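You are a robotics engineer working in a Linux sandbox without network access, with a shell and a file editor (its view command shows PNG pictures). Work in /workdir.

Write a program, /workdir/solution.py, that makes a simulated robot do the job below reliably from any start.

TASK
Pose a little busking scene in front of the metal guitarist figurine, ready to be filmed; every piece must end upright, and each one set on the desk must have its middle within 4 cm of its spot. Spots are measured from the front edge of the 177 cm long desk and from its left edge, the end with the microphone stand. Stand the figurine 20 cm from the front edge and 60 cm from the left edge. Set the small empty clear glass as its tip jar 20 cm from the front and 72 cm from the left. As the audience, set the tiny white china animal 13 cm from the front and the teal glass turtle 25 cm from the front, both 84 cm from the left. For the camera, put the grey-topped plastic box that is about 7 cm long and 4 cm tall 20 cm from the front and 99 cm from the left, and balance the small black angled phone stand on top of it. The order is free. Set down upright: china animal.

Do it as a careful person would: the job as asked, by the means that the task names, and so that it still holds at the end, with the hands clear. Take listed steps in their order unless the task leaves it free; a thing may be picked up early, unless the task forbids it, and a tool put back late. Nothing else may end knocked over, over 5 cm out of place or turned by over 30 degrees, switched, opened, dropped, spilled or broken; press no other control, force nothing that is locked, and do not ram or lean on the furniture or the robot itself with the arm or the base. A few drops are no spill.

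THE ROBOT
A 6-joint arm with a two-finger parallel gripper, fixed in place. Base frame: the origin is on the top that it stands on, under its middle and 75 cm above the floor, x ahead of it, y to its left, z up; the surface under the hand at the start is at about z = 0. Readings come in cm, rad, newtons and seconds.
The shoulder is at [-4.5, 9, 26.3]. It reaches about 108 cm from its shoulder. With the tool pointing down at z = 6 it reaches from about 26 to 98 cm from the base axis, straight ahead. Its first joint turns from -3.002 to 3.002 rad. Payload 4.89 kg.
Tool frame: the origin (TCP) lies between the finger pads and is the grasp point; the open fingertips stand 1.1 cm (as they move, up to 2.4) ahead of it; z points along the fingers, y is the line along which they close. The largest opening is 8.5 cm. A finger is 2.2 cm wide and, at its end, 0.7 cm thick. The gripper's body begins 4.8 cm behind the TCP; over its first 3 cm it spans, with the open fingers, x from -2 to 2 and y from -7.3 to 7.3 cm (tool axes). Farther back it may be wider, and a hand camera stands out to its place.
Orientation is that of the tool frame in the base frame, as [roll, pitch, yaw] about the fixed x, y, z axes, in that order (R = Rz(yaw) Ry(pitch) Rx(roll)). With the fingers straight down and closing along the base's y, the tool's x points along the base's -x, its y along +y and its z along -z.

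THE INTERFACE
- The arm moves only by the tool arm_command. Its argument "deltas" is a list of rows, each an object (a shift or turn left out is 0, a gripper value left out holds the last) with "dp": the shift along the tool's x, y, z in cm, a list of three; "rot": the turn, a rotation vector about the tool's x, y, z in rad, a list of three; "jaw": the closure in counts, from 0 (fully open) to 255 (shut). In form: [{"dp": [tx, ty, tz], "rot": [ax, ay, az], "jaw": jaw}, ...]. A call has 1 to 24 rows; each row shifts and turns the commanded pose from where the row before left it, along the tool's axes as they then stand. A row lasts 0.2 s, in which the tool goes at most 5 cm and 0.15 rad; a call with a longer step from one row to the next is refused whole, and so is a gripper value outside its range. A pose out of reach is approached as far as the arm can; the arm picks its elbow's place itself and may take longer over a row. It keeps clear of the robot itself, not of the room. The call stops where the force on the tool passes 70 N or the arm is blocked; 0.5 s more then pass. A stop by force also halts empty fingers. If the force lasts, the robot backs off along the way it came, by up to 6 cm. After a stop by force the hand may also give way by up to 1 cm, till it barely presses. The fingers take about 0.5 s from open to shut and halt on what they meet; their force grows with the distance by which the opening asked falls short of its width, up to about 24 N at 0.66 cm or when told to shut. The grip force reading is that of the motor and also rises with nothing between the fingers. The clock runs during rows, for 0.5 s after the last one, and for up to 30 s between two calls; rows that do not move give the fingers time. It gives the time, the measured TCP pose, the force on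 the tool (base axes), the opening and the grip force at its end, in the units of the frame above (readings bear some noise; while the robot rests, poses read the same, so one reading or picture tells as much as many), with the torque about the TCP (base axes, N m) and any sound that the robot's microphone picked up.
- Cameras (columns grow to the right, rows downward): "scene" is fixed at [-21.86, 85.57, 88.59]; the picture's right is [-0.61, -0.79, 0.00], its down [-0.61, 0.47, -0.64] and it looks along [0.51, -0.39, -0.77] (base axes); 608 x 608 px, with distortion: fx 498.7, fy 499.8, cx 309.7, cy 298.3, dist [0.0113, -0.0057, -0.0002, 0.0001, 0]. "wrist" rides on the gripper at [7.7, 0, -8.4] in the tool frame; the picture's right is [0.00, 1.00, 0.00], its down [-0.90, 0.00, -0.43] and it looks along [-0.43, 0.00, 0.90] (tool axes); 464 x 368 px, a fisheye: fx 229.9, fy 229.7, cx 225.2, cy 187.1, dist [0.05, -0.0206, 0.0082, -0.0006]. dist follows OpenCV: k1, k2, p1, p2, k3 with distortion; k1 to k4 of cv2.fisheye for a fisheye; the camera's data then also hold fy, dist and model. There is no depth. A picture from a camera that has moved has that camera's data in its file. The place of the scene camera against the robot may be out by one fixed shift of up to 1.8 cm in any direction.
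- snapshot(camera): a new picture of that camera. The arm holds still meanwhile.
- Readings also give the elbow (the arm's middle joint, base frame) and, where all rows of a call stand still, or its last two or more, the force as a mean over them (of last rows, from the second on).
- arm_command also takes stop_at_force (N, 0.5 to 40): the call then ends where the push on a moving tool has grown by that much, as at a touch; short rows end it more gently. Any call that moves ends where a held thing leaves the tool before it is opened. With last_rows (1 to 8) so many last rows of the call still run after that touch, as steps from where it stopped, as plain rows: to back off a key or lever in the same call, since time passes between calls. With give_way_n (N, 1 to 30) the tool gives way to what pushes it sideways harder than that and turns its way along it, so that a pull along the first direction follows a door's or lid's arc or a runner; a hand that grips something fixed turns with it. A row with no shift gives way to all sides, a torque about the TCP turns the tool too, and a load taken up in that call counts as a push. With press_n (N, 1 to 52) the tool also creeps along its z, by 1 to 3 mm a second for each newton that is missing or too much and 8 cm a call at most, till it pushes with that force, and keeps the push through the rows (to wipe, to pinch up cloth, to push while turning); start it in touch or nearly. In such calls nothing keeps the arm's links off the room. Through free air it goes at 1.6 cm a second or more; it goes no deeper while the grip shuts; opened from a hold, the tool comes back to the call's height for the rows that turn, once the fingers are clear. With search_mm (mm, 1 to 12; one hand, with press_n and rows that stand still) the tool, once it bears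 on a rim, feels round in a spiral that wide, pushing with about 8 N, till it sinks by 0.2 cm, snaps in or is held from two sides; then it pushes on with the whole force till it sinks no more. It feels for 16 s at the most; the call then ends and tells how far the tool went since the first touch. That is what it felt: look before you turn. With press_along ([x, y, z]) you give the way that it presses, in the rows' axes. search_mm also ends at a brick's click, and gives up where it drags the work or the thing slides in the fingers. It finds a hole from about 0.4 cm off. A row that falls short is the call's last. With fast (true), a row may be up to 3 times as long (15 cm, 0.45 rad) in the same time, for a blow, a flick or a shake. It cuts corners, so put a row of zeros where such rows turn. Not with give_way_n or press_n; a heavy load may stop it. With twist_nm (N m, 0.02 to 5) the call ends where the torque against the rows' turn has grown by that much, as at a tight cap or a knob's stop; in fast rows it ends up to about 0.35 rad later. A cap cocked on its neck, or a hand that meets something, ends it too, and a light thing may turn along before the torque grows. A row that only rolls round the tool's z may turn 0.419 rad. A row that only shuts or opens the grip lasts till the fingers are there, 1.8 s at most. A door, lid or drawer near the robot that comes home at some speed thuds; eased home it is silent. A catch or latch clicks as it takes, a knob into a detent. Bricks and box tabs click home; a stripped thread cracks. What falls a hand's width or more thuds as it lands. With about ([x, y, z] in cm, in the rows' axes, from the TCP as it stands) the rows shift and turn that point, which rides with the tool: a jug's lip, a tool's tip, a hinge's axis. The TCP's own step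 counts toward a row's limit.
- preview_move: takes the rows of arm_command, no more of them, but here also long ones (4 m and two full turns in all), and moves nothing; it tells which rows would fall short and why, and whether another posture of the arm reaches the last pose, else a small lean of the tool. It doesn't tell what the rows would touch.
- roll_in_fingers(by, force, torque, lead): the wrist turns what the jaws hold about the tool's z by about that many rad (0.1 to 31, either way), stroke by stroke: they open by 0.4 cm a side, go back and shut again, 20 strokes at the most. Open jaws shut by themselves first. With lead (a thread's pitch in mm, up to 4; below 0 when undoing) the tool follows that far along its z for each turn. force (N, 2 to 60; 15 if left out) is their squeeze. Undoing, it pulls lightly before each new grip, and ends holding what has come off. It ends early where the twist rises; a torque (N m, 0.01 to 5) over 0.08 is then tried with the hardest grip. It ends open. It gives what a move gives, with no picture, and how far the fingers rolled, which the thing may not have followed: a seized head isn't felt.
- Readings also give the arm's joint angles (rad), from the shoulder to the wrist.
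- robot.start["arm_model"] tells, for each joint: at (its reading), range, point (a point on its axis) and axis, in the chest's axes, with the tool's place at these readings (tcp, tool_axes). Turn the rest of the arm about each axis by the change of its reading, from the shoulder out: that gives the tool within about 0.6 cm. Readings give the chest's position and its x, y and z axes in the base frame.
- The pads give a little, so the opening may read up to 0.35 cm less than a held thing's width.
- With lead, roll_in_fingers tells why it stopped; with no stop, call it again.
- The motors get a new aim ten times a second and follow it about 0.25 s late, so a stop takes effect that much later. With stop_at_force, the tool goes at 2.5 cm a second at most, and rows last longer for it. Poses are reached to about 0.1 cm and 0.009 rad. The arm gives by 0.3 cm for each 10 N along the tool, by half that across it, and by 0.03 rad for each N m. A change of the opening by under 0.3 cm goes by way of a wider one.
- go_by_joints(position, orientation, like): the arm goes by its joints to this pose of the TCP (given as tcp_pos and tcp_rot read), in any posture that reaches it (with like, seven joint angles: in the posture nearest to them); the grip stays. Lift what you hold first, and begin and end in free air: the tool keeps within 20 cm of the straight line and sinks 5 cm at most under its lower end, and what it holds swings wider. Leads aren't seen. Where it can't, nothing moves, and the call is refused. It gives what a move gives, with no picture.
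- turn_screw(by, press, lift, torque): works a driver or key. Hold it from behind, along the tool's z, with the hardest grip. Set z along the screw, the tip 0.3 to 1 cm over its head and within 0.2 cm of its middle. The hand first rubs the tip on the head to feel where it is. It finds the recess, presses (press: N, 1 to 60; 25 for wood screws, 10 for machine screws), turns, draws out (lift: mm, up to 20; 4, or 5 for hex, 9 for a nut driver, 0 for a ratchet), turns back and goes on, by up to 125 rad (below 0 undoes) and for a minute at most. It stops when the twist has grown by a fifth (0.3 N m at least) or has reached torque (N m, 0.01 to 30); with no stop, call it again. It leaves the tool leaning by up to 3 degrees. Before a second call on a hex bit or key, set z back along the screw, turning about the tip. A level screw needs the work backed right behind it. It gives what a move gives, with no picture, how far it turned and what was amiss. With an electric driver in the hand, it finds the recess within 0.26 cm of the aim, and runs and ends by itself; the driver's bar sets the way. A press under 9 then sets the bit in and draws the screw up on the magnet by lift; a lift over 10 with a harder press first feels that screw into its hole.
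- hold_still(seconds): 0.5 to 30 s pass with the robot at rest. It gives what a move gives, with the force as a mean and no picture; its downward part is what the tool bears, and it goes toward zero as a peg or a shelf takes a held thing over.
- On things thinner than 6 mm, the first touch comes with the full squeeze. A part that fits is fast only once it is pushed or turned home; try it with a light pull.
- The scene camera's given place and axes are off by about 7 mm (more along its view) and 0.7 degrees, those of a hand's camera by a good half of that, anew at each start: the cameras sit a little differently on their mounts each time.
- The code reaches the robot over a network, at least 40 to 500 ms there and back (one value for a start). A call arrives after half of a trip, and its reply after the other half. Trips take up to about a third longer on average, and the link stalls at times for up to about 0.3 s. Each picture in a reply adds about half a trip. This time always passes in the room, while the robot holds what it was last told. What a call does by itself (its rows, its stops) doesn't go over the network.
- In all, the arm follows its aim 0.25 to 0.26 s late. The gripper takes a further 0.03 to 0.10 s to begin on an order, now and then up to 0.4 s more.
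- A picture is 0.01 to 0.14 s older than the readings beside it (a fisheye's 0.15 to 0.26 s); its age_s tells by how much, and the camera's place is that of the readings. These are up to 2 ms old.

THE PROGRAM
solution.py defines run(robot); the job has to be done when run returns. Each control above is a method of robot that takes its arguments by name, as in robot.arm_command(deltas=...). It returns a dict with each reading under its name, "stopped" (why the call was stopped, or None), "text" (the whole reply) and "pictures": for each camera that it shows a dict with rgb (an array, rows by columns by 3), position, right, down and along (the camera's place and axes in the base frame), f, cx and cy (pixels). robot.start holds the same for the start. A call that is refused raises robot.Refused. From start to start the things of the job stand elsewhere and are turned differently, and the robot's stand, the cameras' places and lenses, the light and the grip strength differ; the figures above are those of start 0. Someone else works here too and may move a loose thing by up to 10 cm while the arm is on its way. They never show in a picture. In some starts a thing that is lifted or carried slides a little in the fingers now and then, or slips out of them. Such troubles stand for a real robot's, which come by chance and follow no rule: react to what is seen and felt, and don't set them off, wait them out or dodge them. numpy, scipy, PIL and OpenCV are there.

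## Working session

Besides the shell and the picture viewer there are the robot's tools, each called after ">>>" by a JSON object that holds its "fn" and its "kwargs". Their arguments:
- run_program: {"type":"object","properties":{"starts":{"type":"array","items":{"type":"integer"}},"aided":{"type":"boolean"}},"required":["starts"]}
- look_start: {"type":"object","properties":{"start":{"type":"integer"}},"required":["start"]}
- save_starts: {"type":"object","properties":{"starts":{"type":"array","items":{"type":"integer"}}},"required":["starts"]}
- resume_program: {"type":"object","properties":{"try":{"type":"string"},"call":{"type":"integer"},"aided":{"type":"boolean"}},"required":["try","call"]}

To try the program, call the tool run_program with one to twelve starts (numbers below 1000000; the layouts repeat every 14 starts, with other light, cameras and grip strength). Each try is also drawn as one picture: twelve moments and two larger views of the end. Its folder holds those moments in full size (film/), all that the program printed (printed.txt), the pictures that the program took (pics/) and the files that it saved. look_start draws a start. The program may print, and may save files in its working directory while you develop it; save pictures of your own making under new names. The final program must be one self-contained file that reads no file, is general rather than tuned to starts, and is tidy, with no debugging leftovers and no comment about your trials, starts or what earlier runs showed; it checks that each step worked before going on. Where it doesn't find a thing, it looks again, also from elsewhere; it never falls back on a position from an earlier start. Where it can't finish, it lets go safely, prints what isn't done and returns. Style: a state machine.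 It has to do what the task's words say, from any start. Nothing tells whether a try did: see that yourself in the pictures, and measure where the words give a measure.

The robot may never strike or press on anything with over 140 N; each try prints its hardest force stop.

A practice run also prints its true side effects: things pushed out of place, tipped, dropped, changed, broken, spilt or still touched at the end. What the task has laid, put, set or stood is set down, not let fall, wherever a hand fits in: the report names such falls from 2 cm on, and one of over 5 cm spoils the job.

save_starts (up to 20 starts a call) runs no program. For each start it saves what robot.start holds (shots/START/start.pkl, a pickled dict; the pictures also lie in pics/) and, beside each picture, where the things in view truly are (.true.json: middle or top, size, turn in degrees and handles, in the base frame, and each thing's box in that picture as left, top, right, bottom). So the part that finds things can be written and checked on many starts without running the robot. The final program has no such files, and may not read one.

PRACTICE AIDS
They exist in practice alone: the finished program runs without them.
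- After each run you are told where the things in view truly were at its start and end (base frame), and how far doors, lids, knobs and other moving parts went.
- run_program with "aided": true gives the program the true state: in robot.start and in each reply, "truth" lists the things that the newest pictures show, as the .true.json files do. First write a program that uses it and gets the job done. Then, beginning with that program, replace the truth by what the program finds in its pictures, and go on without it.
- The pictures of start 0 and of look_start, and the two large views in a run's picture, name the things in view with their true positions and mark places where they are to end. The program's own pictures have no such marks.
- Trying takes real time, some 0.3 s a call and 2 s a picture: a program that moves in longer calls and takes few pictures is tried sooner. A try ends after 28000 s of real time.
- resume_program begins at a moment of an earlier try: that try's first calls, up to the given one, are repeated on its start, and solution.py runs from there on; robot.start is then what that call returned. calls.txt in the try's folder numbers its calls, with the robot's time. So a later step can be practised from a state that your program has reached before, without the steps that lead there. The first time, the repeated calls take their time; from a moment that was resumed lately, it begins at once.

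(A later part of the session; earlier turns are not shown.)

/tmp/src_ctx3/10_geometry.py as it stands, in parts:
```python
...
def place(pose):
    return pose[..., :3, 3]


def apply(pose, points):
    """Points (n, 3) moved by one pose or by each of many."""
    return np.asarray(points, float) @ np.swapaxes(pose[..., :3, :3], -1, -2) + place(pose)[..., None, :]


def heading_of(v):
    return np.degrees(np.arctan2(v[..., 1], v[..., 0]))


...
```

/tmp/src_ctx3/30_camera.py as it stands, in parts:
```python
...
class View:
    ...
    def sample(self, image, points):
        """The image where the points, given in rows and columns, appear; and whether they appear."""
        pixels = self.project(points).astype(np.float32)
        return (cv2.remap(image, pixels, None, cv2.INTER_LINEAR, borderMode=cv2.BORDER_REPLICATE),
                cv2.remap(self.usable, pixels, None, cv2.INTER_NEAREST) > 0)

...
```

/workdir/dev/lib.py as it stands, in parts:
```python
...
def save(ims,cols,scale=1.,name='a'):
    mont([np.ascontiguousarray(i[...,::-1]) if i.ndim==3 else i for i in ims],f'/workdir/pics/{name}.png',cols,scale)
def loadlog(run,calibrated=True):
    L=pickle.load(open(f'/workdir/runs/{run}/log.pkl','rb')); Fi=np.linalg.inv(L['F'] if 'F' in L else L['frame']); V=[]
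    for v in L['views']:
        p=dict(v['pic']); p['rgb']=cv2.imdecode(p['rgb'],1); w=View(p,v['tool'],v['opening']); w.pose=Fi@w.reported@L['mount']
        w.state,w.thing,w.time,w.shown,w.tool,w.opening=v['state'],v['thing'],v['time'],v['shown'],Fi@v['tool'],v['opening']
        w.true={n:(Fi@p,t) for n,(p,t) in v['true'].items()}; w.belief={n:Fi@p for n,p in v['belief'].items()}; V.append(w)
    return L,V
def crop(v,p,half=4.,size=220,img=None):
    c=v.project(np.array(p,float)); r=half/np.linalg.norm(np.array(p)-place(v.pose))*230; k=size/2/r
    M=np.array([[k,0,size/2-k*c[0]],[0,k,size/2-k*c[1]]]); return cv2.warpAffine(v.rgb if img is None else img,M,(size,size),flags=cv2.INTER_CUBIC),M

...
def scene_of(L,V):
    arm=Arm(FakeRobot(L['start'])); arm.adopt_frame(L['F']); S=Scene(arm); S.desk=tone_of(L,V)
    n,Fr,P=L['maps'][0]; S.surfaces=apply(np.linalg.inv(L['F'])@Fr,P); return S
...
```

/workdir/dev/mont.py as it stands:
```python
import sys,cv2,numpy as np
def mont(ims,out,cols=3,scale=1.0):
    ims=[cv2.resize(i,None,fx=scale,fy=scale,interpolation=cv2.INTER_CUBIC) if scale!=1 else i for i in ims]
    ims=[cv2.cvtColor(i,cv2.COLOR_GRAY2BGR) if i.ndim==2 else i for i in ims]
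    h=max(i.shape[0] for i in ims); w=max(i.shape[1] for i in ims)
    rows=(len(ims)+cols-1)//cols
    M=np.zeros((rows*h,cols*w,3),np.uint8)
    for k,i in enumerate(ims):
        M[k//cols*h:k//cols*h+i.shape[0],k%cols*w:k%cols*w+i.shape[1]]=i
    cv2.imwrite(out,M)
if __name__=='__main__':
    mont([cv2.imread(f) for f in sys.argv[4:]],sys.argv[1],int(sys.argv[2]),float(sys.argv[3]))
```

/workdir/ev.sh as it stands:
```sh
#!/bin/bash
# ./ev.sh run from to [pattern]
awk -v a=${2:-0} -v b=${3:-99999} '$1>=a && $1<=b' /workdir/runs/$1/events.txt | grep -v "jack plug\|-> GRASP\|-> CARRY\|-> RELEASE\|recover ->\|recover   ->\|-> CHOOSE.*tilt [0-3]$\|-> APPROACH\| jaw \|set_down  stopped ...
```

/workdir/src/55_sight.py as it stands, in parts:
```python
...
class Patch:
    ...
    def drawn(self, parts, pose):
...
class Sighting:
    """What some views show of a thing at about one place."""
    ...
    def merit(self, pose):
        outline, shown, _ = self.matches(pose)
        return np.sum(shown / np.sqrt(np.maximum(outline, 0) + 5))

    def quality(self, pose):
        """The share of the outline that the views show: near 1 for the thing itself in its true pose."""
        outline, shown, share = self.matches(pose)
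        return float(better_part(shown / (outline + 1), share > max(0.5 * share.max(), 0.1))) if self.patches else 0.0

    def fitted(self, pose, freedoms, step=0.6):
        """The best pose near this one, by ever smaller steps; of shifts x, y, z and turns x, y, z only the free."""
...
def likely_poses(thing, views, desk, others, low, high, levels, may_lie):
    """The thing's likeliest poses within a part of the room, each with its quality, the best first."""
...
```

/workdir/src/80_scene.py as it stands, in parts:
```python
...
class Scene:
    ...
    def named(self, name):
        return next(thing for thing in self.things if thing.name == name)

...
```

View /workdir/runs/019_start4/film.png

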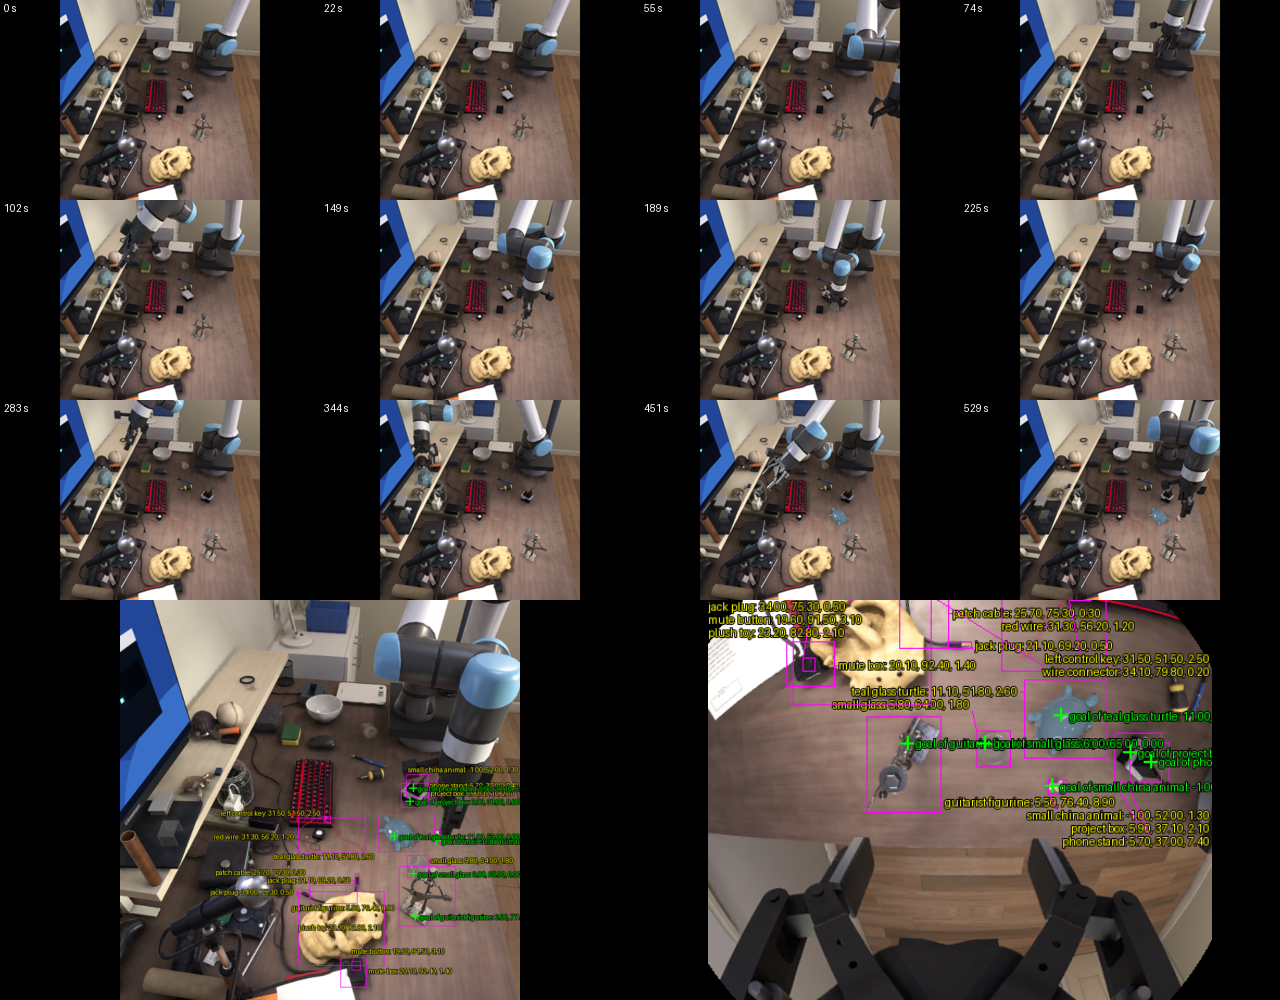

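```bash
cd /workdir; for s in 3 5 10; do ./ev.sh 019_start$s 0 9999 "turtle|animal" | grep "plan\|grasp\|carry \|study" ; ./ev.sh 019_start$s 0 9999 "plan" | tail -2; done
```

```text
 274.1 80 study find turtle 7 0.74 (81.3,75.2,24.1)
 309.0 87 grasp -> LIFT turtle open 7.03 at [0.07 0.16 0.04] tilt 0
 328.8 88 carry -> SET_DOWN turtle open 7.03 at [1.09 0.92 1.46] tilt 0
 376.1 107 study find animal 7 0.85 (59.4,73.0,25.4) | 0.42 (61.2,77.4,25.3) | 0.41 (62.2,69.3,24.2)
 425.9 122 grasp -> LIFT animal open 1.5 at [-0.03 0. -0.06] tilt 5
 449.3 123 carry -> SET_DOWN animal open 1.5 at [-1.76 -0.49 1.58] tilt 5
 297.6 87 reach plan pick [82.3 75.45 26.21] z [-0.63 -0.13 -0.77] x [-0.75 -0.15 0.64] put [84.3 25.25 2.07] z [-0.49 -0.41 -0.77]
 417.8 122 reach plan pick [60.49 72.25 28.19] z [-0.7 0.31 -0.64] x [-0.59 0.26 0.77] put [82.66 12.86 2.8] z [0.74 0.21 -0.64]
 309.8 74 study find turtle 7 0.77 (81.2,75.2,24.2)
 361.1 87 grasp -> LIFT turtle open 7.12 at [0.01 0.04 0.09] tilt 0
 378.2 88 carry -> SET_DOWN turtle open 7.12 at [1.03 0.79 1.68] tilt 0
 430.6 102 study find animal 7 0.85 (59.2,73.0,25.4) | 0.54 (66.4,70.0,24.4) | 0.43 (61.1,77.4,25.3)
 485.6 117 grasp -> LIFT animal open 1.4 at [-0. 0.03 0.03] tilt 12
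 502.3 117 carry -> SET_DOWN animal open 1.4 at [0.8 1.41 1.62] tilt 11
 348.7 87 reach plan pick [81.84 75.3 26.25] z [-0.63 -0.13 -0.77] x [-0.75 -0.16 0.64] put [83.99 24.99 2.07] z [-0.49 -0.41 -0.77]
 475.7 117 reach plan pick [60.27 72.25 28.38] z [-0.64 0.31 -0.71] x [-0.64 0.31 0.71] put [84.91 13.9 2.96] z [-0.4 -0.59 -0.71]
 247.8 72 study find turtle 7 0.77 (81.3,75.2,24.2)
 284.9 81 grasp -> LIFT turtle open 7.13 at [-0.02 0.03 0.] tilt 0
 304.9 82 carry -> SET_DOWN turtle open 7.13 at [1.2 0.85 1.67] tilt 0
 342.2 95 study find animal 6 0.77 (49.7,72.4,25.4) | 0.46 (44.2,70.9,24.1) | 0.42 (47.7,70.8,24.5)
 377.8 113 grasp -> LIFT animal open 1.48 at [0. -0.01 0.11] tilt 2
 391.6 113 carry -> SET_DOWN animal open 1.43 at [1.1 -0.56 1.66] tilt 4
 274.4 81 reach plan pick [81.82 75.37 26.29] z [-0.63 -0.13 -0.77] x [-0.75 -0.16 0.64] put [83.99 24.99 2.07] z [-0.49 -0.41 -0.77]
 370.4 112 reach plan pick [50.3 70.48 28.79] z [-0.25 0.59 -0.77] x [-0.29 0.71 0.64] put [85.6 11.83 3.4] z [-0.57 0.3 -0.77]
```

>>> {"fn": "run_program", "kwargs": {"starts": [7,8,11,12,13,15,16,20], "aided": true}}

```text
start 7: the program ran to its end; ended at 477 s after 225 calls; force stops 0; side effects: none; picture: runs/020_start7/film.png
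truly, at the start (base frame, cm): guitarist figurine middle [11.6, 64.8, 8.9], turned -42.0 degrees; desk front strip top [0.5, 50.0, 0.0], turned -90.0 degrees; small glass middle [10.6, 46.9, 1.8], turned -98.0 degrees; small china animal middle [59.0, 77.0, 26.7], turned -90.0 degrees; project box middle [19.8, 41.3, 2.1], turned 47.0 degrees; phone stand middle [20.1, 49.5, 3.3], turned -109.0 degrees; teal glass turtle middle [61.4, 53.8, 26.8], turned -78.0 degrees
truly, at the end (base frame, cm): guitarist figurine middle [6.0, 76.1, 8.9], turned -34.0 degrees; desk front strip top [0.5, 50.0, 0.0], turned -90.0 degrees; small glass middle [5.9, 64.0, 1.8], turned -89.0 degrees; small china animal middle [-1.1, 52.0, 1.3], turned 109.0 degrees; project box middle [5.7, 37.1, 2.1], turned 59.0 degrees; phone stand middle [5.7, 37.2, 7.4], turned -121.0 degrees; teal glass turtle middle [10.8, 51.9, 2.6], turned -70.0 degrees; jack plug middle [21.0, 69.2, 0.5], turned -91.0 degrees; plush toy middle [23.1, 82.8, 2.1]; patch cable middle [25.7, 75.3, 0.3]; mute button middle [19.6, 91.5, 3.1], slid to -0.0 (shut 0.0, open 0.3); mute box middle [20.1, 92.4, 1.4], turned -74.0 degrees; jack plug middle [34.0, 75.3, 0.5], turned -25.0 degrees; mute box lead middle [29.3, 96.7, 6.6]; wire connector middle [34.1, 79.8, 0.2], turned -95.0 degrees; red wire middle [31.3, 56.2, 1.2]
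truly, parts that move: mute button slides from 0 (shut) to 3 (open) mm: -0 at the start, -0 to -0 on the way, -0 at the end; microphone turns from -25 (shut) to 25 (open) degrees: 0 at the start, 0 to 0 on the way, 0 at the end; head thumb screw turns from 0 (shut) to 180 (open) degrees: 0 at the start, 0 to 0 on the way, 0 at the end; microphone pole slides from 0 (shut) to 60 (open) mm: -0 at the start, -0 to -0 on the way, -0 at the end; left control key slides from 0 (shut) to 4 (open) mm: -0 at the start, -0 to -0 on the way, -0 at the end; system key slides from 0 (shut) to 4 (open) mm: -0 at the start, -0 to -0 on the way, -0 at the end; left shift key slides from 0 (shut) to 4 (open) mm: -0 at the start, -0 to -0 on the way, -0 at the end; left alt key slides from 0 (shut) to 4 (open) mm: -0 at the start, -0 to -0 on the way, -0 at the end
the scene is set

start 8: the program ran to its end; ended at 642 s after 288 calls; force stops 0; side effects: none; picture: runs/020_start8/film.png
truly, at the start (base frame, cm): guitarist figurine middle [12.4, 58.8, 8.9], turned -150.0 degrees; desk front strip top [0.5, 50.0, 0.0], turned -90.0 degrees; small glass middle [0.1, 45.3, 1.8], turned 59.0 degrees; small china animal middle [59.0, 77.0, 26.7], turned -90.0 degrees; project box middle [19.4, 38.5, 2.1], turned 57.0 degrees; phone stand middle [23.5, 48.1, 3.3], turned -23.0 degrees; teal glass turtle middle [61.5, 53.8, 26.8], turned -78.0 degrees
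truly, at the end (base frame, cm): guitarist figurine middle [5.3, 76.1, 8.9], turned -145.0 degrees; desk front strip top [0.5, 50.0, 0.0], turned -90.0 degrees; small glass middle [5.9, 64.0, 1.8], turned 60.0 degrees; small china animal middle [-1.2, 52.4, 1.3], turned -79.0 degrees; project box middle [5.7, 37.3, 2.1], turned 80.0 degrees; phone stand middle [5.7, 37.3, 7.4], turned 76.0 degrees; teal glass turtle middle [11.2, 51.8, 2.6], turned -49.0 degrees; jack plug middle [21.1, 69.2, 0.5], turned -91.0 degrees; patch cable middle [25.7, 75.3, 0.3]; plush toy middle [23.2, 82.8, 2.1]; jack plug middle [34.0, 75.3, 0.5], turned -25.0 degrees; mute button middle [19.6, 91.5, 3.1], slid to -0.0 (shut 0.0, open 0.3); red wire middle [31.3, 56.2, 1.2]; small speaker middle [33.3, 56.2, 0.8], turned -104.0 degrees; left control key middle [31.5, 51.5, 2.5], slid to -0.0 (shut 0.0, open 0.4); mute box middle [20.1, 92.4, 1.4], turned -74.0 degrees
truly, parts that move: left control key slides from 0 (shut) to 4 (open) mm: -0 at the start, -0 to -0 on the way, -0 at the end; system key slides from 0 (shut) to 4 (open) mm: -0 at the start, -0 to -0 on the way, -0 at the end; mute button slides from 0 (shut) to 3 (open) mm: -0 at the start, -0 to -0 on the way, -0 at the end; microphone turns from -25 (shut) to 25 (open) degrees: 0 at the start, 0 to 0 on the way, 0 at the end; head thumb screw turns from 0 (shut) to 180 (open) degrees: 0 at the start, 0 to 0 on the way, 0 at the end; left shift key slides from 0 (shut) to 4 (open) mm: -0 at the start, -0 to -0 on the way, -0 at the end; left alt key slides from 0 (shut) to 4 (open) mm: -0 at the start, -0 to -0 on the way, -0 at the end; caps lock key slides from 0 (shut) to 4 (open) mm: -0 at the start, -0 to -0 on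 the way, -0 at the end
carry: the china animal slipped out of the fingers
the scene is set

start 11: the program ran to its end; ended at 521 s after 226 calls; force stops 0; side effects: none; picture: runs/020_start11/film.png
truly, at the start (base frame, cm): guitarist figurine middle [53.2, 37.8, 8.9], turned -99.0 degrees; desk front strip top [35.7, 35.0, 0.0], turned -135.0 degrees; small glass middle [31.0, 37.7, 1.8], turned 109.0 degrees; small china animal middle [96.1, 12.7, 26.7], turned -135.0 degrees; project box middle [40.8, 13.9, 2.1], turned -42.0 degrees; phone stand middle [49.0, 18.0, 3.3], turned -72.0 degrees; teal glass turtle middle [81.5, -5.4, 26.8], turned -123.0 degrees; baseball middle [71.2, -14.0, 27.9], turned -75.0 degrees; orange lip balm middle [74.1, -9.1, 26.6], turned -23.0 degrees; finned heat sink middle [73.9, -8.9, 25.0], turned -135.0 degrees; light bar button middle [88.1, 4.6, 66.5], slid to -0.0 (shut 0.0, open 0.2); monitor power button middle [85.8, -3.0, 33.1], slid to -0.0 (shut 0.0, open 0.2)
truly, at the end (base frame, cm): guitarist figurine middle [58.0, 49.5, 8.9], turned -90.0 degrees; desk front strip top [35.7, 35.0, 0.0], turned -135.0 degrees; small glass middle [49.6, 41.4, 1.8], turned 98.0 degrees; small china animal middle [36.4, 37.6, 1.3], turned 64.0 degrees; project box middle [30.7, 22.2, 2.1], turned -85.0 degrees; phone stand middle [30.7, 21.7, 7.4], turned -85.0 degrees; teal glass turtle middle [44.9, 28.8, 2.6], turned -92.0 degrees; jack plug middle [63.8, 34.1, 0.5], turned -136.0 degrees; patch cable middle [71.4, 35.1, 0.3]; plush toy middle [74.9, 42.2, 2.1]; jack plug middle [77.3, 29.2, 0.5], turned -70.0 degrees; mute button middle [78.6, 50.8, 3.1], slid to -0.0 (shut 0.0, open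 0.3); red wire middle [61.9, 17.6, 1.2]; small speaker middle [63.3, 16.2, 0.8], turned -149.0 degrees; left control key middle [58.7, 14.2, 2.5], slid to -0.0 (shut 0.0, open 0.4); mute box middle [79.6, 51.2, 1.4], turned -119.0 degrees
truly, parts that move: light bar button slides from 0 (shut) to 2 (open) mm: -0 at the start, -0 to -0 on the way, -0 at the end; monitor power button slides from 0 (shut) to 2 (open) mm: -0 at the start, -0 to -0 on the way, -0 at the end; mute button slides from 0 (shut) to 3 (open) mm: -0 at the start, -0 to -0 on the way, -0 at the end; microphone turns from -25 (shut) to 25 (open) degrees: 0 at the start, 0 to 0 on the way, 0 at the end; head thumb screw turns from 0 (shut) to 180 (open) degrees: 0 at the start, 0 to 0 on the way, 0 at the end; left control key slides from 0 (shut) to 4 (open) mm: -0 at the start, -0 to -0 on the way, -0 at the end; system key slides from 0 (shut) to 4 (open) mm: -0 at the start, -0 to -0 on the way, -0 at the end; left shift key slides from 0 (shut) to 4 (open) mm: -0 at the start, -0 to -0 on the way, -0 at the end
the scene is set

start 12: the program ran to its end; ended at 482 s after 221 calls; force stops 0; side effects: none; picture: runs/020_start12/film.png
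truly, at the start (base frame, cm): guitarist figurine middle [50.8, 36.3, 8.9], turned 156.0 degrees; desk front strip top [32.2, 31.5, 0.0], turned -135.0 degrees; small glass middle [38.7, 19.2, 1.8], turned -16.0 degrees; small china animal middle [92.6, 9.2, 26.7], turned -135.0 degrees; project box middle [36.1, 7.8, 2.1], turned -135.0 degrees; phone stand middle [43.5, 11.8, 3.3], turned -29.0 degrees; teal glass turtle middle [77.9, -9.0, 26.8], turned -123.0 degrees
truly, at the end (base frame, cm): guitarist figurine middle [54.4, 46.7, 8.9], turned 160.0 degrees; desk front strip top [32.2, 31.5, 0.0], turned -135.0 degrees; small glass middle [46.2, 37.8, 1.8], turned 4.0 degrees; small china animal middle [32.6, 34.5, 1.3], turned -62.0 degrees; project box middle [27.0, 18.5, 2.1], turned -106.0 degrees; phone stand middle [27.1, 18.7, 7.4], turned 75.0 degrees; teal glass turtle middle [41.1, 25.2, 2.6], turned -104.0 degrees; jack plug middle [60.3, 30.5, 0.5], turned -136.0 degrees; patch cable middle [67.9, 31.5, 0.3]; plush toy middle [71.4, 38.7, 2.1]; jack plug middle [73.7, 25.7, 0.5], turned -70.0 degrees; mute button middle [75.0, 47.3, 3.1], slid to -0.0 (shut 0.0, open 0.3); red wire middle [58.3, 14.1, 1.2]; small speaker middle [59.7, 12.7, 0.8], turned -149.0 degrees; mute box middle [76.0, 47.6, 1.4], turned -119.0 degrees; left control key middle [55.1, 10.6, 2.5], slid to -0.0 (shut 0.0, open 0.4)
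truly, parts that move: mute button slides from 0 (shut) to 3 (open) mm: -0 at the start, -0 to -0 on the way, -0 at the end; microphone turns from -25 (shut) to 25 (open) degrees: 0 at the start, 0 to 0 on the way, 0 at the end; head thumb screw turns from 0 (shut) to 180 (open) degrees: 0 at the start, 0 to 0 on the way, 0 at the end; left control key slides from 0 (shut) to 4 (open) mm: -0 at the start, -0 to -0 on the way, -0 at the end; system key slides from 0 (shut) to 4 (open) mm: -0 at the start, -0 to -0 on the way, -0 at the end; left shift key slides from 0 (shut) to 4 (open) mm: -0 at the start, -0 to -0 on the way, -0 at the end; left alt key slides from 0 (shut) to 4 (open) mm: -0 at the start, -0 to -0 on the way, -0 at the end; caps lock key slides from 0 (shut) to 4 (open) mm: -0 at the start, -0 to -0 on the way, -0 at the end
the scene is set

start 13: the program ran to its end; ended at 483 s after 222 calls; force stops 0; side effects: none; picture: runs/020_start13/film.png
truly, at the start (base frame, cm): guitarist figurine middle [13.3, 65.3, 8.9], turned -71.0 degrees; desk front strip top [0.5, 50.0, 0.0], turned -90.0 degrees; small glass middle [12.6, 44.2, 1.8], turned -5.0 degrees; small china animal middle [59.0, 77.0, 26.7], turned -90.0 degrees; project box middle [20.4, 41.0, 2.1], turned -55.0 degrees; phone stand middle [20.2, 49.8, 3.3], turned -90.0 degrees; teal glass turtle middle [61.4, 53.8, 26.8], turned -78.0 degrees
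truly, at the end (base frame, cm): guitarist figurine middle [5.8, 75.9, 8.9], turned -64.0 degrees; desk front strip top [0.5, 50.0, 0.0], turned -90.0 degrees; small glass middle [6.0, 64.2, 1.8], turned 3.0 degrees; small china animal middle [-0.7, 52.1, 1.3], turned 109.0 degrees; project box middle [5.7, 37.4, 2.1], turned -40.0 degrees; phone stand middle [5.8, 37.6, 7.4], turned -40.0 degrees; teal glass turtle middle [11.1, 52.2, 2.6], turned -50.0 degrees; jack plug middle [21.0, 69.2, 0.5], turned -91.0 degrees; plush toy middle [23.1, 82.8, 2.1]; patch cable middle [25.7, 75.3, 0.3]; mute button middle [19.6, 91.5, 3.1], slid to -0.0 (shut 0.0, open 0.3); mute box middle [20.1, 92.4, 1.4], turned -74.0 degrees; jack plug middle [34.0, 75.3, 0.5], turned -25.0 degrees; red wire middle [31.3, 56.2, 1.2]; left control key middle [31.5, 51.5, 2.5], slid to -0.0 (shut 0.0, open 0.4); wire connector middle [34.1, 79.8, 0.2], turned -95.0 degrees
truly, parts that move: left control key slides from 0 (shut) to 4 (open) mm: -0 at the start, -0 to -0 on the way, -0 at the end; system key slides from 0 (shut) to 4 (open) mm: -0 at the start, -0 to -0 on the way, -0 at the end; mute button slides from 0 (shut) to 3 (open) mm: -0 at the start, -0 to -0 on the way, -0 at the end; microphone turns from -25 (shut) to 25 (open) degrees: 0 at the start, 0 to 0 on the way, 0 at the end; head thumb screw turns from 0 (shut) to 180 (open) degrees: 0 at the start, 0 to 0 on the way, 0 at the end; left shift key slides from 0 (shut) to 4 (open) mm: -0 at the start, -0 to -0 on the way, -0 at the end; left alt key slides from 0 (shut) to 4 (open) mm: -0 at the start, -0 to -0 on the way, -0 at the end; caps lock key slides from 0 (shut) to 4 (open) mm: -0 at the start, -0 to -0 on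 the way, -0 at the end
the scene is set

start 15: the program ran to its end; ended at 473 s after 228 calls; force stops 0; side effects: none; picture: runs/020_start15/film.png
truly, at the start (base frame, cm): guitarist figurine middle [12.7, 66.7, 8.9], turned 131.0 degrees; desk front strip top [0.5, 50.0, 0.0], turned -90.0 degrees; small glass middle [7.6, 47.2, 1.8], turned 15.0 degrees; small china animal middle [59.0, 77.0, 26.7], turned -90.0 degrees; project box middle [20.0, 36.0, 2.1], turned -90.0 degrees; phone stand middle [21.6, 43.8, 3.3], turned -79.0 degrees; teal glass turtle middle [61.4, 53.8, 26.8], turned -78.0 degrees; orange lip balm middle [58.8, 45.9, 26.6], turned 22.0 degrees; baseball middle [60.3, 40.4, 27.9], turned -30.0 degrees; finned heat sink middle [58.6, 46.0, 25.0], turned -90.0 degrees
truly, at the end (base frame, cm): guitarist figurine middle [5.2, 77.0, 8.9], turned 136.0 degrees; desk front strip top [0.5, 50.0, 0.0], turned -90.0 degrees; small glass middle [5.8, 64.5, 1.8], turned 25.0 degrees; small china animal middle [-0.9, 52.4, 1.3], turned 109.0 degrees; project box middle [5.9, 37.6, 2.1], turned -69.0 degrees; phone stand middle [5.9, 37.7, 7.4], turned -71.0 degrees; teal glass turtle middle [11.6, 52.2, 2.6], turned -47.0 degrees; jack plug middle [21.0, 69.2, 0.5], turned -91.0 degrees; plush toy middle [23.1, 82.8, 2.1]; patch cable middle [25.7, 75.3, 0.3]; mute button middle [19.6, 91.5, 3.1], slid to -0.0 (shut 0.0, open 0.3); mute box middle [20.1, 92.4, 1.4], turned -74.0 degrees; jack plug middle [34.0, 75.3, 0.5], turned -25.0 degrees; mute box lead middle [29.3, 96.7, 6.6]; wire connector middle [34.1, 79.8, 0.2], turned -95.0 degrees; red wire middle [31.3, 56.2, 1.2]
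truly, parts that move: mute button slides from 0 (shut) to 3 (open) mm: -0 at the start, -0 to -0 on the way, -0 at the end; head thumb screw turns from 0 (shut) to 180 (open) degrees: 0 at the start, 0 to 0 on the way, 0 at the end; microphone turns from -25 (shut) to 25 (open) degrees: 0 at the start, 0 to 0 on the way, 0 at the end; microphone pole slides from 0 (shut) to 60 (open) mm: -0 at the start, -0 to -0 on the way, -0 at the end; left control key slides from 0 (shut) to 4 (open) mm: -0 at the start, -0 to -0 on the way, -0 at the end; system key slides from 0 (shut) to 4 (open) mm: -0 at the start, -0 to -0 on the way, -0 at the end; left shift key slides from 0 (shut) to 4 (open) mm: -0 at the start, -0 to -0 on the way, -0 at the end; left alt key slides from 0 (shut) to 4 (open) mm: -0 at the start, -0 to -0 on the way, -0 at the end
the scene is set

start 16: the program ran to its end; ended at 569 s after 252 calls; force stops 0; side effects: none; picture: runs/020_start16/film.png
truly, at the start (base frame, cm): guitarist figurine middle [52.4, 35.3, 8.9], turned 72.0 degrees; desk front strip top [32.2, 31.5, 0.0], turned -135.0 degrees; small glass middle [36.9, 27.2, 1.8], turned -119.0 degrees; small china animal middle [99.1, 16.9, 26.7], turned -42.0 degrees; project box middle [37.2, 9.8, 2.1], turned -143.0 degrees; phone stand middle [44.0, 15.0, 3.3], turned -105.0 degrees; teal glass turtle middle [77.9, -9.0, 26.8], turned -123.0 degrees
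truly, at the end (base frame, cm): guitarist figurine middle [54.5, 46.9, 8.9], turned 82.0 degrees; desk front strip top [32.2, 31.5, 0.0], turned -135.0 degrees; small glass middle [45.9, 37.7, 1.8], turned -109.0 degrees; small china animal middle [32.5, 34.1, 1.3], turned 97.0 degrees; project box middle [27.0, 18.4, 2.1], turned -124.0 degrees; phone stand middle [26.6, 18.3, 7.4], turned -126.0 degrees; teal glass turtle middle [41.0, 25.2, 2.6], turned -95.0 degrees; jack plug middle [60.3, 30.5, 0.5], turned -136.0 degrees; patch cable middle [67.9, 31.5, 0.3]; plush toy middle [71.4, 38.7, 2.1]; jack plug middle [73.7, 25.7, 0.5], turned -70.0 degrees; mute button middle [75.0, 47.3, 3.1], slid to -0.0 (shut 0.0, open 0.3); red wire middle [58.3, 14.1, 1.2]; small speaker middle [59.7, 12.7, 0.8], turned -149.0 degrees; left control key middle [55.1, 10.6, 2.5], slid to -0.0 (shut 0.0, open 0.4); mute box middle [76.0, 47.6, 1.4], turned -119.0 degrees
truly, parts that move: mute button slides from 0 (shut) to 3 (open) mm: -0 at the start, -0 to -0 on the way, -0 at the end; microphone turns from -25 (shut) to 25 (open) degrees: 0 at the start, 0 to 0 on the way, 0 at the end; head thumb screw turns from 0 (shut) to 180 (open) degrees: 0 at the start, 0 to 0 on the way, 0 at the end; left control key slides from 0 (shut) to 4 (open) mm: -0 at the start, -0 to -0 on the way, -0 at the end; system key slides from 0 (shut) to 4 (open) mm: -0 at the start, -0 to -0 on the way, -0 at the end; left shift key slides from 0 (shut) to 4 (open) mm: -0 at the start, -0 to -0 on the way, -0 at the end; left alt key slides from 0 (shut) to 4 (open) mm: -0 at the start, -0 to -0 on the way, -0 at the end; caps lock key slides from 0 (shut) to 4 (open) mm: -0 at the start, -0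 to -0 on the way, -0 at the end
the scene is set

start 20: the program ran to its end; ended at 520 s after 217 calls; force stops 0; side effects: none; picture: runs/020_start20/film.png
truly, at the start (base frame, cm): guitarist figurine middle [56.9, -13.2, 8.9], turned -169.0 degrees; desk front strip top [50.0, -0.5, 0.0], turned 180.0 degrees; small glass middle [43.3, 2.9, 1.8], turned 135.0 degrees; small china animal middle [86.3, -61.8, 26.7], turned 29.0 degrees; project box middle [36.0, -20.0, 2.1], turned 180.0 degrees; phone stand middle [48.4, -23.3, 3.3], turned 84.0 degrees; teal glass turtle middle [53.7, -61.5, 26.8], turned -168.0 degrees
truly, at the end (base frame, cm): guitarist figurine middle [76.0, -5.9, 8.9], turned -154.0 degrees; desk front strip top [50.0, -0.5, 0.0], turned 180.0 degrees; small glass middle [64.5, -5.8, 1.8], turned 139.0 degrees; small china animal middle [52.7, 0.6, 1.3], turned 51.0 degrees; project box middle [37.6, -5.8, 2.1], turned -160.0 degrees; phone stand middle [37.7, -5.8, 7.4], turned 21.0 degrees; teal glass turtle middle [52.2, -10.7, 2.6], turned -145.0 degrees; jack plug middle [69.2, -21.1, 0.5], turned 179.0 degrees; plush toy middle [82.8, -23.2, 2.1]; patch cable middle [75.3, -25.7, 0.3]; mute button middle [91.5, -19.7, 3.1], slid to -0.0 (shut 0.0, open 0.3); mute box middle [92.4, -20.1, 1.4], turned -164.0 degrees; jack plug middle [75.3, -34.0, 0.5], turned -115.0 degrees; red wire middle [56.2, -31.3, 1.2]; wire connector middle [79.8, -34.1, 0.2], turned 175.0 degrees; mute box lead middle [96.7, -29.3, 6.6]
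truly, parts that move: mute button slides from 0 (shut) to 3 (open) mm: -0 at the start, -0 to -0 on the way, -0 at the end; microphone turns from -25 (shut) to 25 (open) degrees: 0 at the start, 0 to 0 on the way, 0 at the end; head thumb screw turns from 0 (shut) to 180 (open) degrees: 0 at the start, 0 to 0 on the way, 0 at the end; left control key slides from 0 (shut) to 4 (open) mm: -0 at the start, -0 to -0 on the way, -0 at the end; system key slides from 0 (shut) to 4 (open) mm: -0 at the start, -0 to -0 on the way, -0 at the end; left shift key slides from 0 (shut) to 4 (open) mm: -0 at the start, -0 to -0 on the way, -0 at the end; left alt key slides from 0 (shut) to 4 (open) mm: -0 at the start, -0 to -0 on the way, -0 at the end; caps lock key slides from 0 (shut) to 4 (open) mm: -0 at the start, -0 to -0 on the way, -0 at the end
the scene is set
```

```bash
cd /workdir; cp -r src bak/src_020; for s in 7 8 11 12 13 15 16 20; do echo == $s; ./ev.sh 020_start$s 0 9999 "TROUBLE|MOVED|check False|stopped|frame|preview|SHORT|LYING" ; done; ./ev.sh 020_start8 400 700
```

```text
== 7
 46.3 5 find_left frame [60.85 19.83 99.85 19.69] [4.68 0.19 -0.1]
== 8
 41.4 5 find_left frame [60.76 19.82 99.76 19.75] [4.7 0.18 -0.05]
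 466.1 116 carry stopped row 8: the held thing left the tool; the commanded pose is [62.11 62.53 29.94] [0.9, -0.9, 0.0] 1.12
 475.0 116 carry TROUBLE the animal slipped out of the fingers
== 11
 54.1 5 find_left frame [60.61 19.82 99.61 19.82] [4.7 0.18 -0.08]
== 12
 42.9 4 find_left frame [60.66 19.94 99.66 19.94] [4.67 0.22 -0.06]
== 13
 39.6 4 find_left frame [60.63 19.87 99.63 19.87] [4.58 0.16 -0.04]
== 15
 48.5 5 find_left frame [60.4 19.83 99.4 19.83] [4.85 0.19 -0.09]
== 16
 44.2 4 find_left frame [60.82 19.81 99.82 19.88] [4.65 0.16 -0.04]
 382.8 103 study find animal 6 0.56 (50.3,72.0,26.5) LYING | 0.49 (44.2,71.1,23.9) | 0.29 (53.9,72.4,25.9)
== 20
 43.0 3 find_left frame [60.49 19.8 99.49 19.8] [4.89 0.16 -0.05]
 408.0 95 study find animal 7 0.84 (59.2,73.0,25.4) | 0.42 (66.6,70.2,24.3) | 0.39 (61.6,77.3,25.1)
 455.1 115 reach check True 0.81/0.05
 455.1 115 reach plan pick [60.39 72.32 28.22] z [-0.7 0.31 -0.64] x [-0.59 0.26 0.77] put [85.1 13.79 2.8] z [-0.53 -0.55 -0.64]
 459.0 115 approach check True 0.63/0.04
 463.6 115 grasp -> LIFT animal open 1.41 at [0.05 -0.03 -0.01] tilt 7
 466.1 116 carry stopped row 8: the held thing left the tool; the commanded pose is [62.11 62.53 29.94] [0.9, -0.9, 0.0] 1.12
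 475.0 116 carry TROUBLE the animal slipped out of the fingers
 505.4 123 search find animal 7 0.82 (60.9,70.3,25.5) | 0.44 (48.0,71.6,23.7) | 0.36 (68.4,70.2,24.4)
 552.7 134 study find animal 7 0.85 (60.9,70.4,25.4) | 0.28 (55.8,73.6,26.2) | 0.21 (66.9,69.2,26.7)
 594.5 159 reach check True 0.85/0.00
 594.5 159 reach plan pick [60.62 70.13 29.34] z [-0.2 0.16 -0.97] x [0.76 -0.59 -0.26] put [83.91 12.63 3.92] z [-0.26 0.02 -0.97]
 598.4 159 approach check True 0.83/0.00
 602.7 159 grasp -> LIFT animal open 1.36 at [0.05 0.14 0.02] tilt 7
 616.6 160 carry check True turtl 0.78/0.20
 616.6 160 carry -> SET_DOWN animal open 1.36 at [0.43 0.1 1.49] tilt 3
 623.4 160 release check True turtl 0.77/0.23, 0.74/0.08
 641.6 161 review find box 4 0.84 (98.9,19.9,0.0) | 0.84 (98.9,19.9,0.0) | 0.82 (98.9,19.9,-0.0)
 641.6 162 review find stand 4 0.56 (99.1,20.1,4.1)
 641.6 163 review find figurine 4 0.61 (59.5,20.5,0.0)
 641.6 163 review find glass 4 0.76 (72.2,20.0,0.0)
 641.6 164 review find turtle 4 0.77 (83.5,24.6,0.0)
 641.6 164 review find animal 4 0.81 (83.9,12.9,0.0)
 641.6 164 review -> CHOOSE animal
 641.6 164 finish -> DONE animal
```

```bash
cd /workdir; ./ev.sh 020_start16 90 110 animal;  ./ev.sh 020_start16 340 700; grep -c . runs/020_start16/events.txt; grep "study.*animal" runs/020_start16/events.txt
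```

```text
 90.9 51 survey find animal 19 0.67 (49.3,72.2,25.5) | 0.47 (79.9,47.5,0.0) | 0.46 (52.5,61.2,0.0)
 340.2 81 carry check True glass 0.80/0.04, *turtl 0.82/0.11
 340.2 81 carry -> SET_DOWN turtle open 7.15 at [1.14 0.95 1.59] tilt 0
 348.4 81 release check True 0.87/0.50, glass 0.79/0.04, turtl 0.82/0.00
 382.8 103 study find animal 6 0.56 (50.3,72.0,26.5) LYING | 0.49 (44.2,71.1,23.9) | 0.29 (53.9,72.4,25.9)
 424.4 120 reach check True 0.48/0.31
 424.4 120 reach plan pick [49.83 71.91 28.14] z [-0.44 0.24 -0.87] x [0.76 -0.42 -0.5] put [44.36 15.74 2.73] z [0.14 -0.48 -0.87]
 428.0 120 approach check True 0.22/0.31
 434.0 120 grasp -> LIFT animal open 1.9 at [-0.04 -0.04 0.08] tilt 6
 448.9 120 carry check True 
 448.9 120 carry -> SET_DOWN animal open 1.89 at [-0.28 0.97 1.5] tilt 8
 456.9 120 release check True guita 0.45/0.19, 0.58/0.51
 483.6 130 study find animal 6 0.83 (44.6,15.0,0.0)
 520.0 147 reach check True 0.77/0.00
 520.0 147 reach plan pick [44.89 15.7 3.48] z [-0.03 -0.08 -1.] x [-0.33 -0.94 0.09] put [84.36 13.71 3.48] z [-0.03 -0.08 -1.]
 523.6 147 approach check True 0.58/0.11
 528.4 147 grasp -> LIFT animal open 1.63 at [-0.06 0. 0.08] tilt 4
 541.0 148 carry check True glass 0.61/0.24
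 541.0 148 carry -> SET_DOWN animal open 1.63 at [0.03 0.06 1.38] tilt 4
 548.4 148 release check True glass 0.65/0.20, 0.88/0.08
 568.5 150 review find box 4 0.84 (99.1,20.1,-0.0) | 0.84 (99.1,20.1,0.0)
 568.5 151 review find stand 4 0.61 (99.4,19.8,4.1)
 568.5 153 review find figurine 4 0.63 (60.4,20.1,0.0)
 568.5 153 review find glass 4 0.78 (72.1,19.9,0.0)
 568.5 153 review find turtle 4 0.79 (83.6,24.5,0.0)
 568.5 154 review find animal 4 0.80 (84.1,12.8,0.0)
 568.5 154 review -> CHOOSE animal
 568.5 154 finish -> DONE animal
189
 382.8   103 study     find china animal 6 0.56 (50.3,72.0,26.5) LYING | 0.49 (44.2,71.1,23.9) | 0.29 (53.9,72.4,25.9)
 382.8   111 study     -> CHOOSE china animal err [ 0.97 -0.35  1.18] yaw -177.09 tilt 3
 483.6   130 study     find china animal 6 0.83 (44.6,15.0,0.0)
 483.6   134 study     -> CHOOSE china animal err [ 0.04 -0.09  0.1 ] yaw -1.42 tilt 3
```

```bash
cd /workdir; cat dev/lib.py; ls dev cache
```

```text
import sys,glob,json,pickle,time,os
sys.path.insert(0,'/workdir/dev')
from mont import mont
def _src(upto='89'):
    for f in sorted(glob.glob('/workdir/src/*.py')):
        if os.path.basename(f)[:2]<=upto: exec(compile(open(f).read(),f,'exec'),globals())
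_src()
np.set_printoptions(precision=2,suppress=True,linewidth=160)
def truth_things(start): return json.load(open(f'/workdir/shots/{start%14}/pics/000_scene.true.json'))['things']+json.load(open(f'/workdir/shots/{start%14}/pics/000_wrist.true.json'))['things']
def truth_frame(T):
    x=[x for x in T if x['name']=='desk front strip'][0]
    return shift([*x['top'][:2],0])@turn(Z,x['yaw'])@shift([-87,-14.5,0])
CAM=shift([7.7,0,-8.4]); CAM[:3,:3]=np.array([[0,1,0],unit([-.902,0,-.431]),unit([-.431,0,.902])]).T
def oldviews(run,start,n=24):
    F=truth_frame(truth_things(start)); out=[]
    for f in sorted(glob.glob(f'/workdir/runs/{run}/pics/*wrist.png'))[:n]:
        j=json.load(open(f[:-3]+'json')); j['rgb']=cv2.imread(f)[...,::-1]
        p=shift(j['position']); p[:3,:3]=np.array([j['right'],j['down'],j['along']]).T
        out.append(View(j,p@np.linalg.inv(CAM),8.5))
    return F,out
def save(ims,cols,scale=1.,name='a'):
    mont([np.ascontiguousarray(i[...,::-1]) if i.ndim==3 else i for i in ims],f'/workdir/pics/{name}.png',cols,scale)
def loadlog(run,calibrated=True):
    L=pickle.load(open(f'/workdir/runs/{run}/log.pkl','rb')); Fi=np.linalg.inv(L['F'] if 'F' in L else L['frame']); V=[]
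    for v in L['views']:
        p=dict(v['pic']); p['rgb']=cv2.imdecode(p['rgb'],1); w=View(p,v['tool'],v['opening']); w.pose=Fi@w.reported@L['mount']
        w.state,w.thing,w.time,w.shown,w.tool,w.opening=v['state'],v['thing'],v['time'],v['shown'],Fi@v['tool'],v['opening']
        w.true={n:(Fi@p,t) for n,(p,t) in v['true'].items()}; w.belief={n:Fi@p for n,p in v['belief'].items()}; V.append(w)
    return L,V
def crop(v,p,half=4.,size=220,img=None):
    c=v.project(np.array(p,float)); r=half/np.linalg.norm(np.array(p)-place(v.pose))*230; k=size/2/r
    M=np.array([[k,0,size/2-k*c[0]],[0,k,size/2-k*c[1]]]); return cv2.warpAffine(v.rgb if img is None else img,M,(size,size),flags=cv2.INTER_CUBIC),M

def tone_of(L,V): return desk_tone(V[:9],apply(np.linalg.inv(L['F']),[[6,0,0]])[0],np.array([25.,10,0]))
def err(t,pose,T):
    d=place(pose-T); y=(heading_of(pose[:3,0])-heading_of(T[:3,0])+t.symmetry/2)%t.symmetry-t.symmetry/2
    return '%5.2f %5.2f %5.2f %4.0f'%(*d,y)

class FakeRobot:
    class Refused(Exception): pass
    def __init__(s,start): s.start=start
def scene_of(L,V):
    arm=Arm(FakeRobot(L['start'])); arm.adopt_frame(L['F']); S=Scene(arm); S.desk=tone_of(L,V)
    n,Fr,P=L['maps'][0]; S.surfaces=apply(np.linalg.inv(L['F'])@Fr,P); return S
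def cached(f):
    D=pickle.load(open(f,'rb')); arm=Arm(FakeRobot(D['start'])); arm.adopt_frame(D['F']); S=Scene(arm); S.desk=D['desk']; S.surfaces=D['surfaces']
    for o in S.things: o.pose=D['poses'][o.name]
    S.drop_specks(S.named(D["name"])); return S,S.named(D["name"])
cache:
013_start0_animal_0.pkl
013_start2_animal_0.pkl
013_start2_animal_6.pkl
013_start2_turtle_0.pkl
013_start9_animal_0.pkl
015_start14_animal_0.pkl
015_start14_animal_14.pkl
015_start14_animal_28.pkl
015_start14_turtle_0.pkl
015_start17_animal_0.pkl
015_start17_turtle_0.pkl

dev:
aid.py
base.py
cam.py
e1.py
e2.py
e3.py
ex1.py
ex2.py
ex3.py
ex4.py
inject.py
lib.py
log.py
mont.py
p1.py
p2.py
p3.py
p4.py
p5.py
p6.py
proto.py
q1.py
q2.py
q3.py
q4.py
q5.py
q6.py
q7.py
q8.py
q9.py
r1.py
r10.py
r2.py
r3.py
r4.py
r5.py
r6.py
r7.py
r8.py
r9.py
s1.py
s2.py
s3.py
s4.py
s5.py
s6.py
t1.py
t2.py
t3.py
t4.py
t5.py
t6.py
t7.py
x1.py
```

```bash
cd /workdir; cat > dev/u1.py <<'E'
from lib import *
run=sys.argv[1]; name='china animal'
L,V=loadlog(run); S=scene_of(L,V); t=S.named(name)
W=[v for v in V if v.state=='study' and v.thing==name][:int(sys.argv[2]) if len(sys.argv)>2 else 6]
T=W[0].true[name][0]; print(place(T),heading_of(T[:3,0]),S.desk)
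c=apply(T,[t.heart])[0]
sg=Sighting(t,W,c,S.desk,[])
p=sg.fitted(T,(0,1,2,5)); print('true-fit',sg.quality(p),sg.merit(p),place(p),heading_of(p[:3,0]))
ims=[crop(v,c,3,200)[0] for v in W]
for pa in sg.patches:
    a=np.uint8(np.dstack([pa.alike*255]*3)); m=pa.drawn(t.parts,p); e=cv2.morphologyEx(m,cv2.MORPH_GRADIENT,np.ones((2,2)))>0; a[e]=(255,0,0); ims.append(cv2.resize(a,(200,200)))
for v in W:
    tn,_=v.sample(v.tones,apply(p,[[-.66,-.12,2.08],[-.38,.05,.88],[.52,-.44,.49]])[None]); print(place(v.pose),(tn[0]-S.desk).ravel())
for q,pp in likely_poses(t,W,S.desk,[],c[:2]-4,c[:2]+4,[S.shelf+.6],False): print(q,place(pp),heading_of(pp[:3,0]))
save(ims,len(W))
E
cd dev; python3 u1.py 020_start16
```

```text
[50.02 72.13 25.3 ] 92.99999999999999 [ 4.64  0.16 -0.04]
true-fit 0.6860205938497661 58.851767896223684 [50.07 72.1  25.38] 91.12057618390163
[63.88 63.28 51.94] [ 0.48 -0.14  0.14  0.35 -0.14  0.11  0.09 -0.14  0.11]
[56.89 63.28 51.93] [ 0.48 -0.15  0.13  0.52 -0.14  0.1  -0.02 -0.13  0.11]
[49.83 63.3  51.85] [ 0.48 -0.15  0.14  0.53 -0.14  0.12  0.29 -0.15  0.17]
[48.04 57.3  44.9 ] [ 0.61 -0.15  0.11  0.58 -0.12  0.02  0.65 -0.15  0.09]
[55.05 57.29 45.01] [ 0.52 -0.15  0.11  0.57 -0.13  0.05  0.01 -0.11  0.11]
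[61.99 57.31 45.06] [ 0.56 -0.14  0.11  0.42 -0.12  0.06  0.23 -0.13  0.09]
0.6902830782040025 [50.07 72.02 25.45] 91.2765428965901
0.49953259871915606 [44.9  70.91 23.8 ] 124.9646094712132
0.2902435203899313 [54.66 72.04 26.05] -95.03539052878683
```

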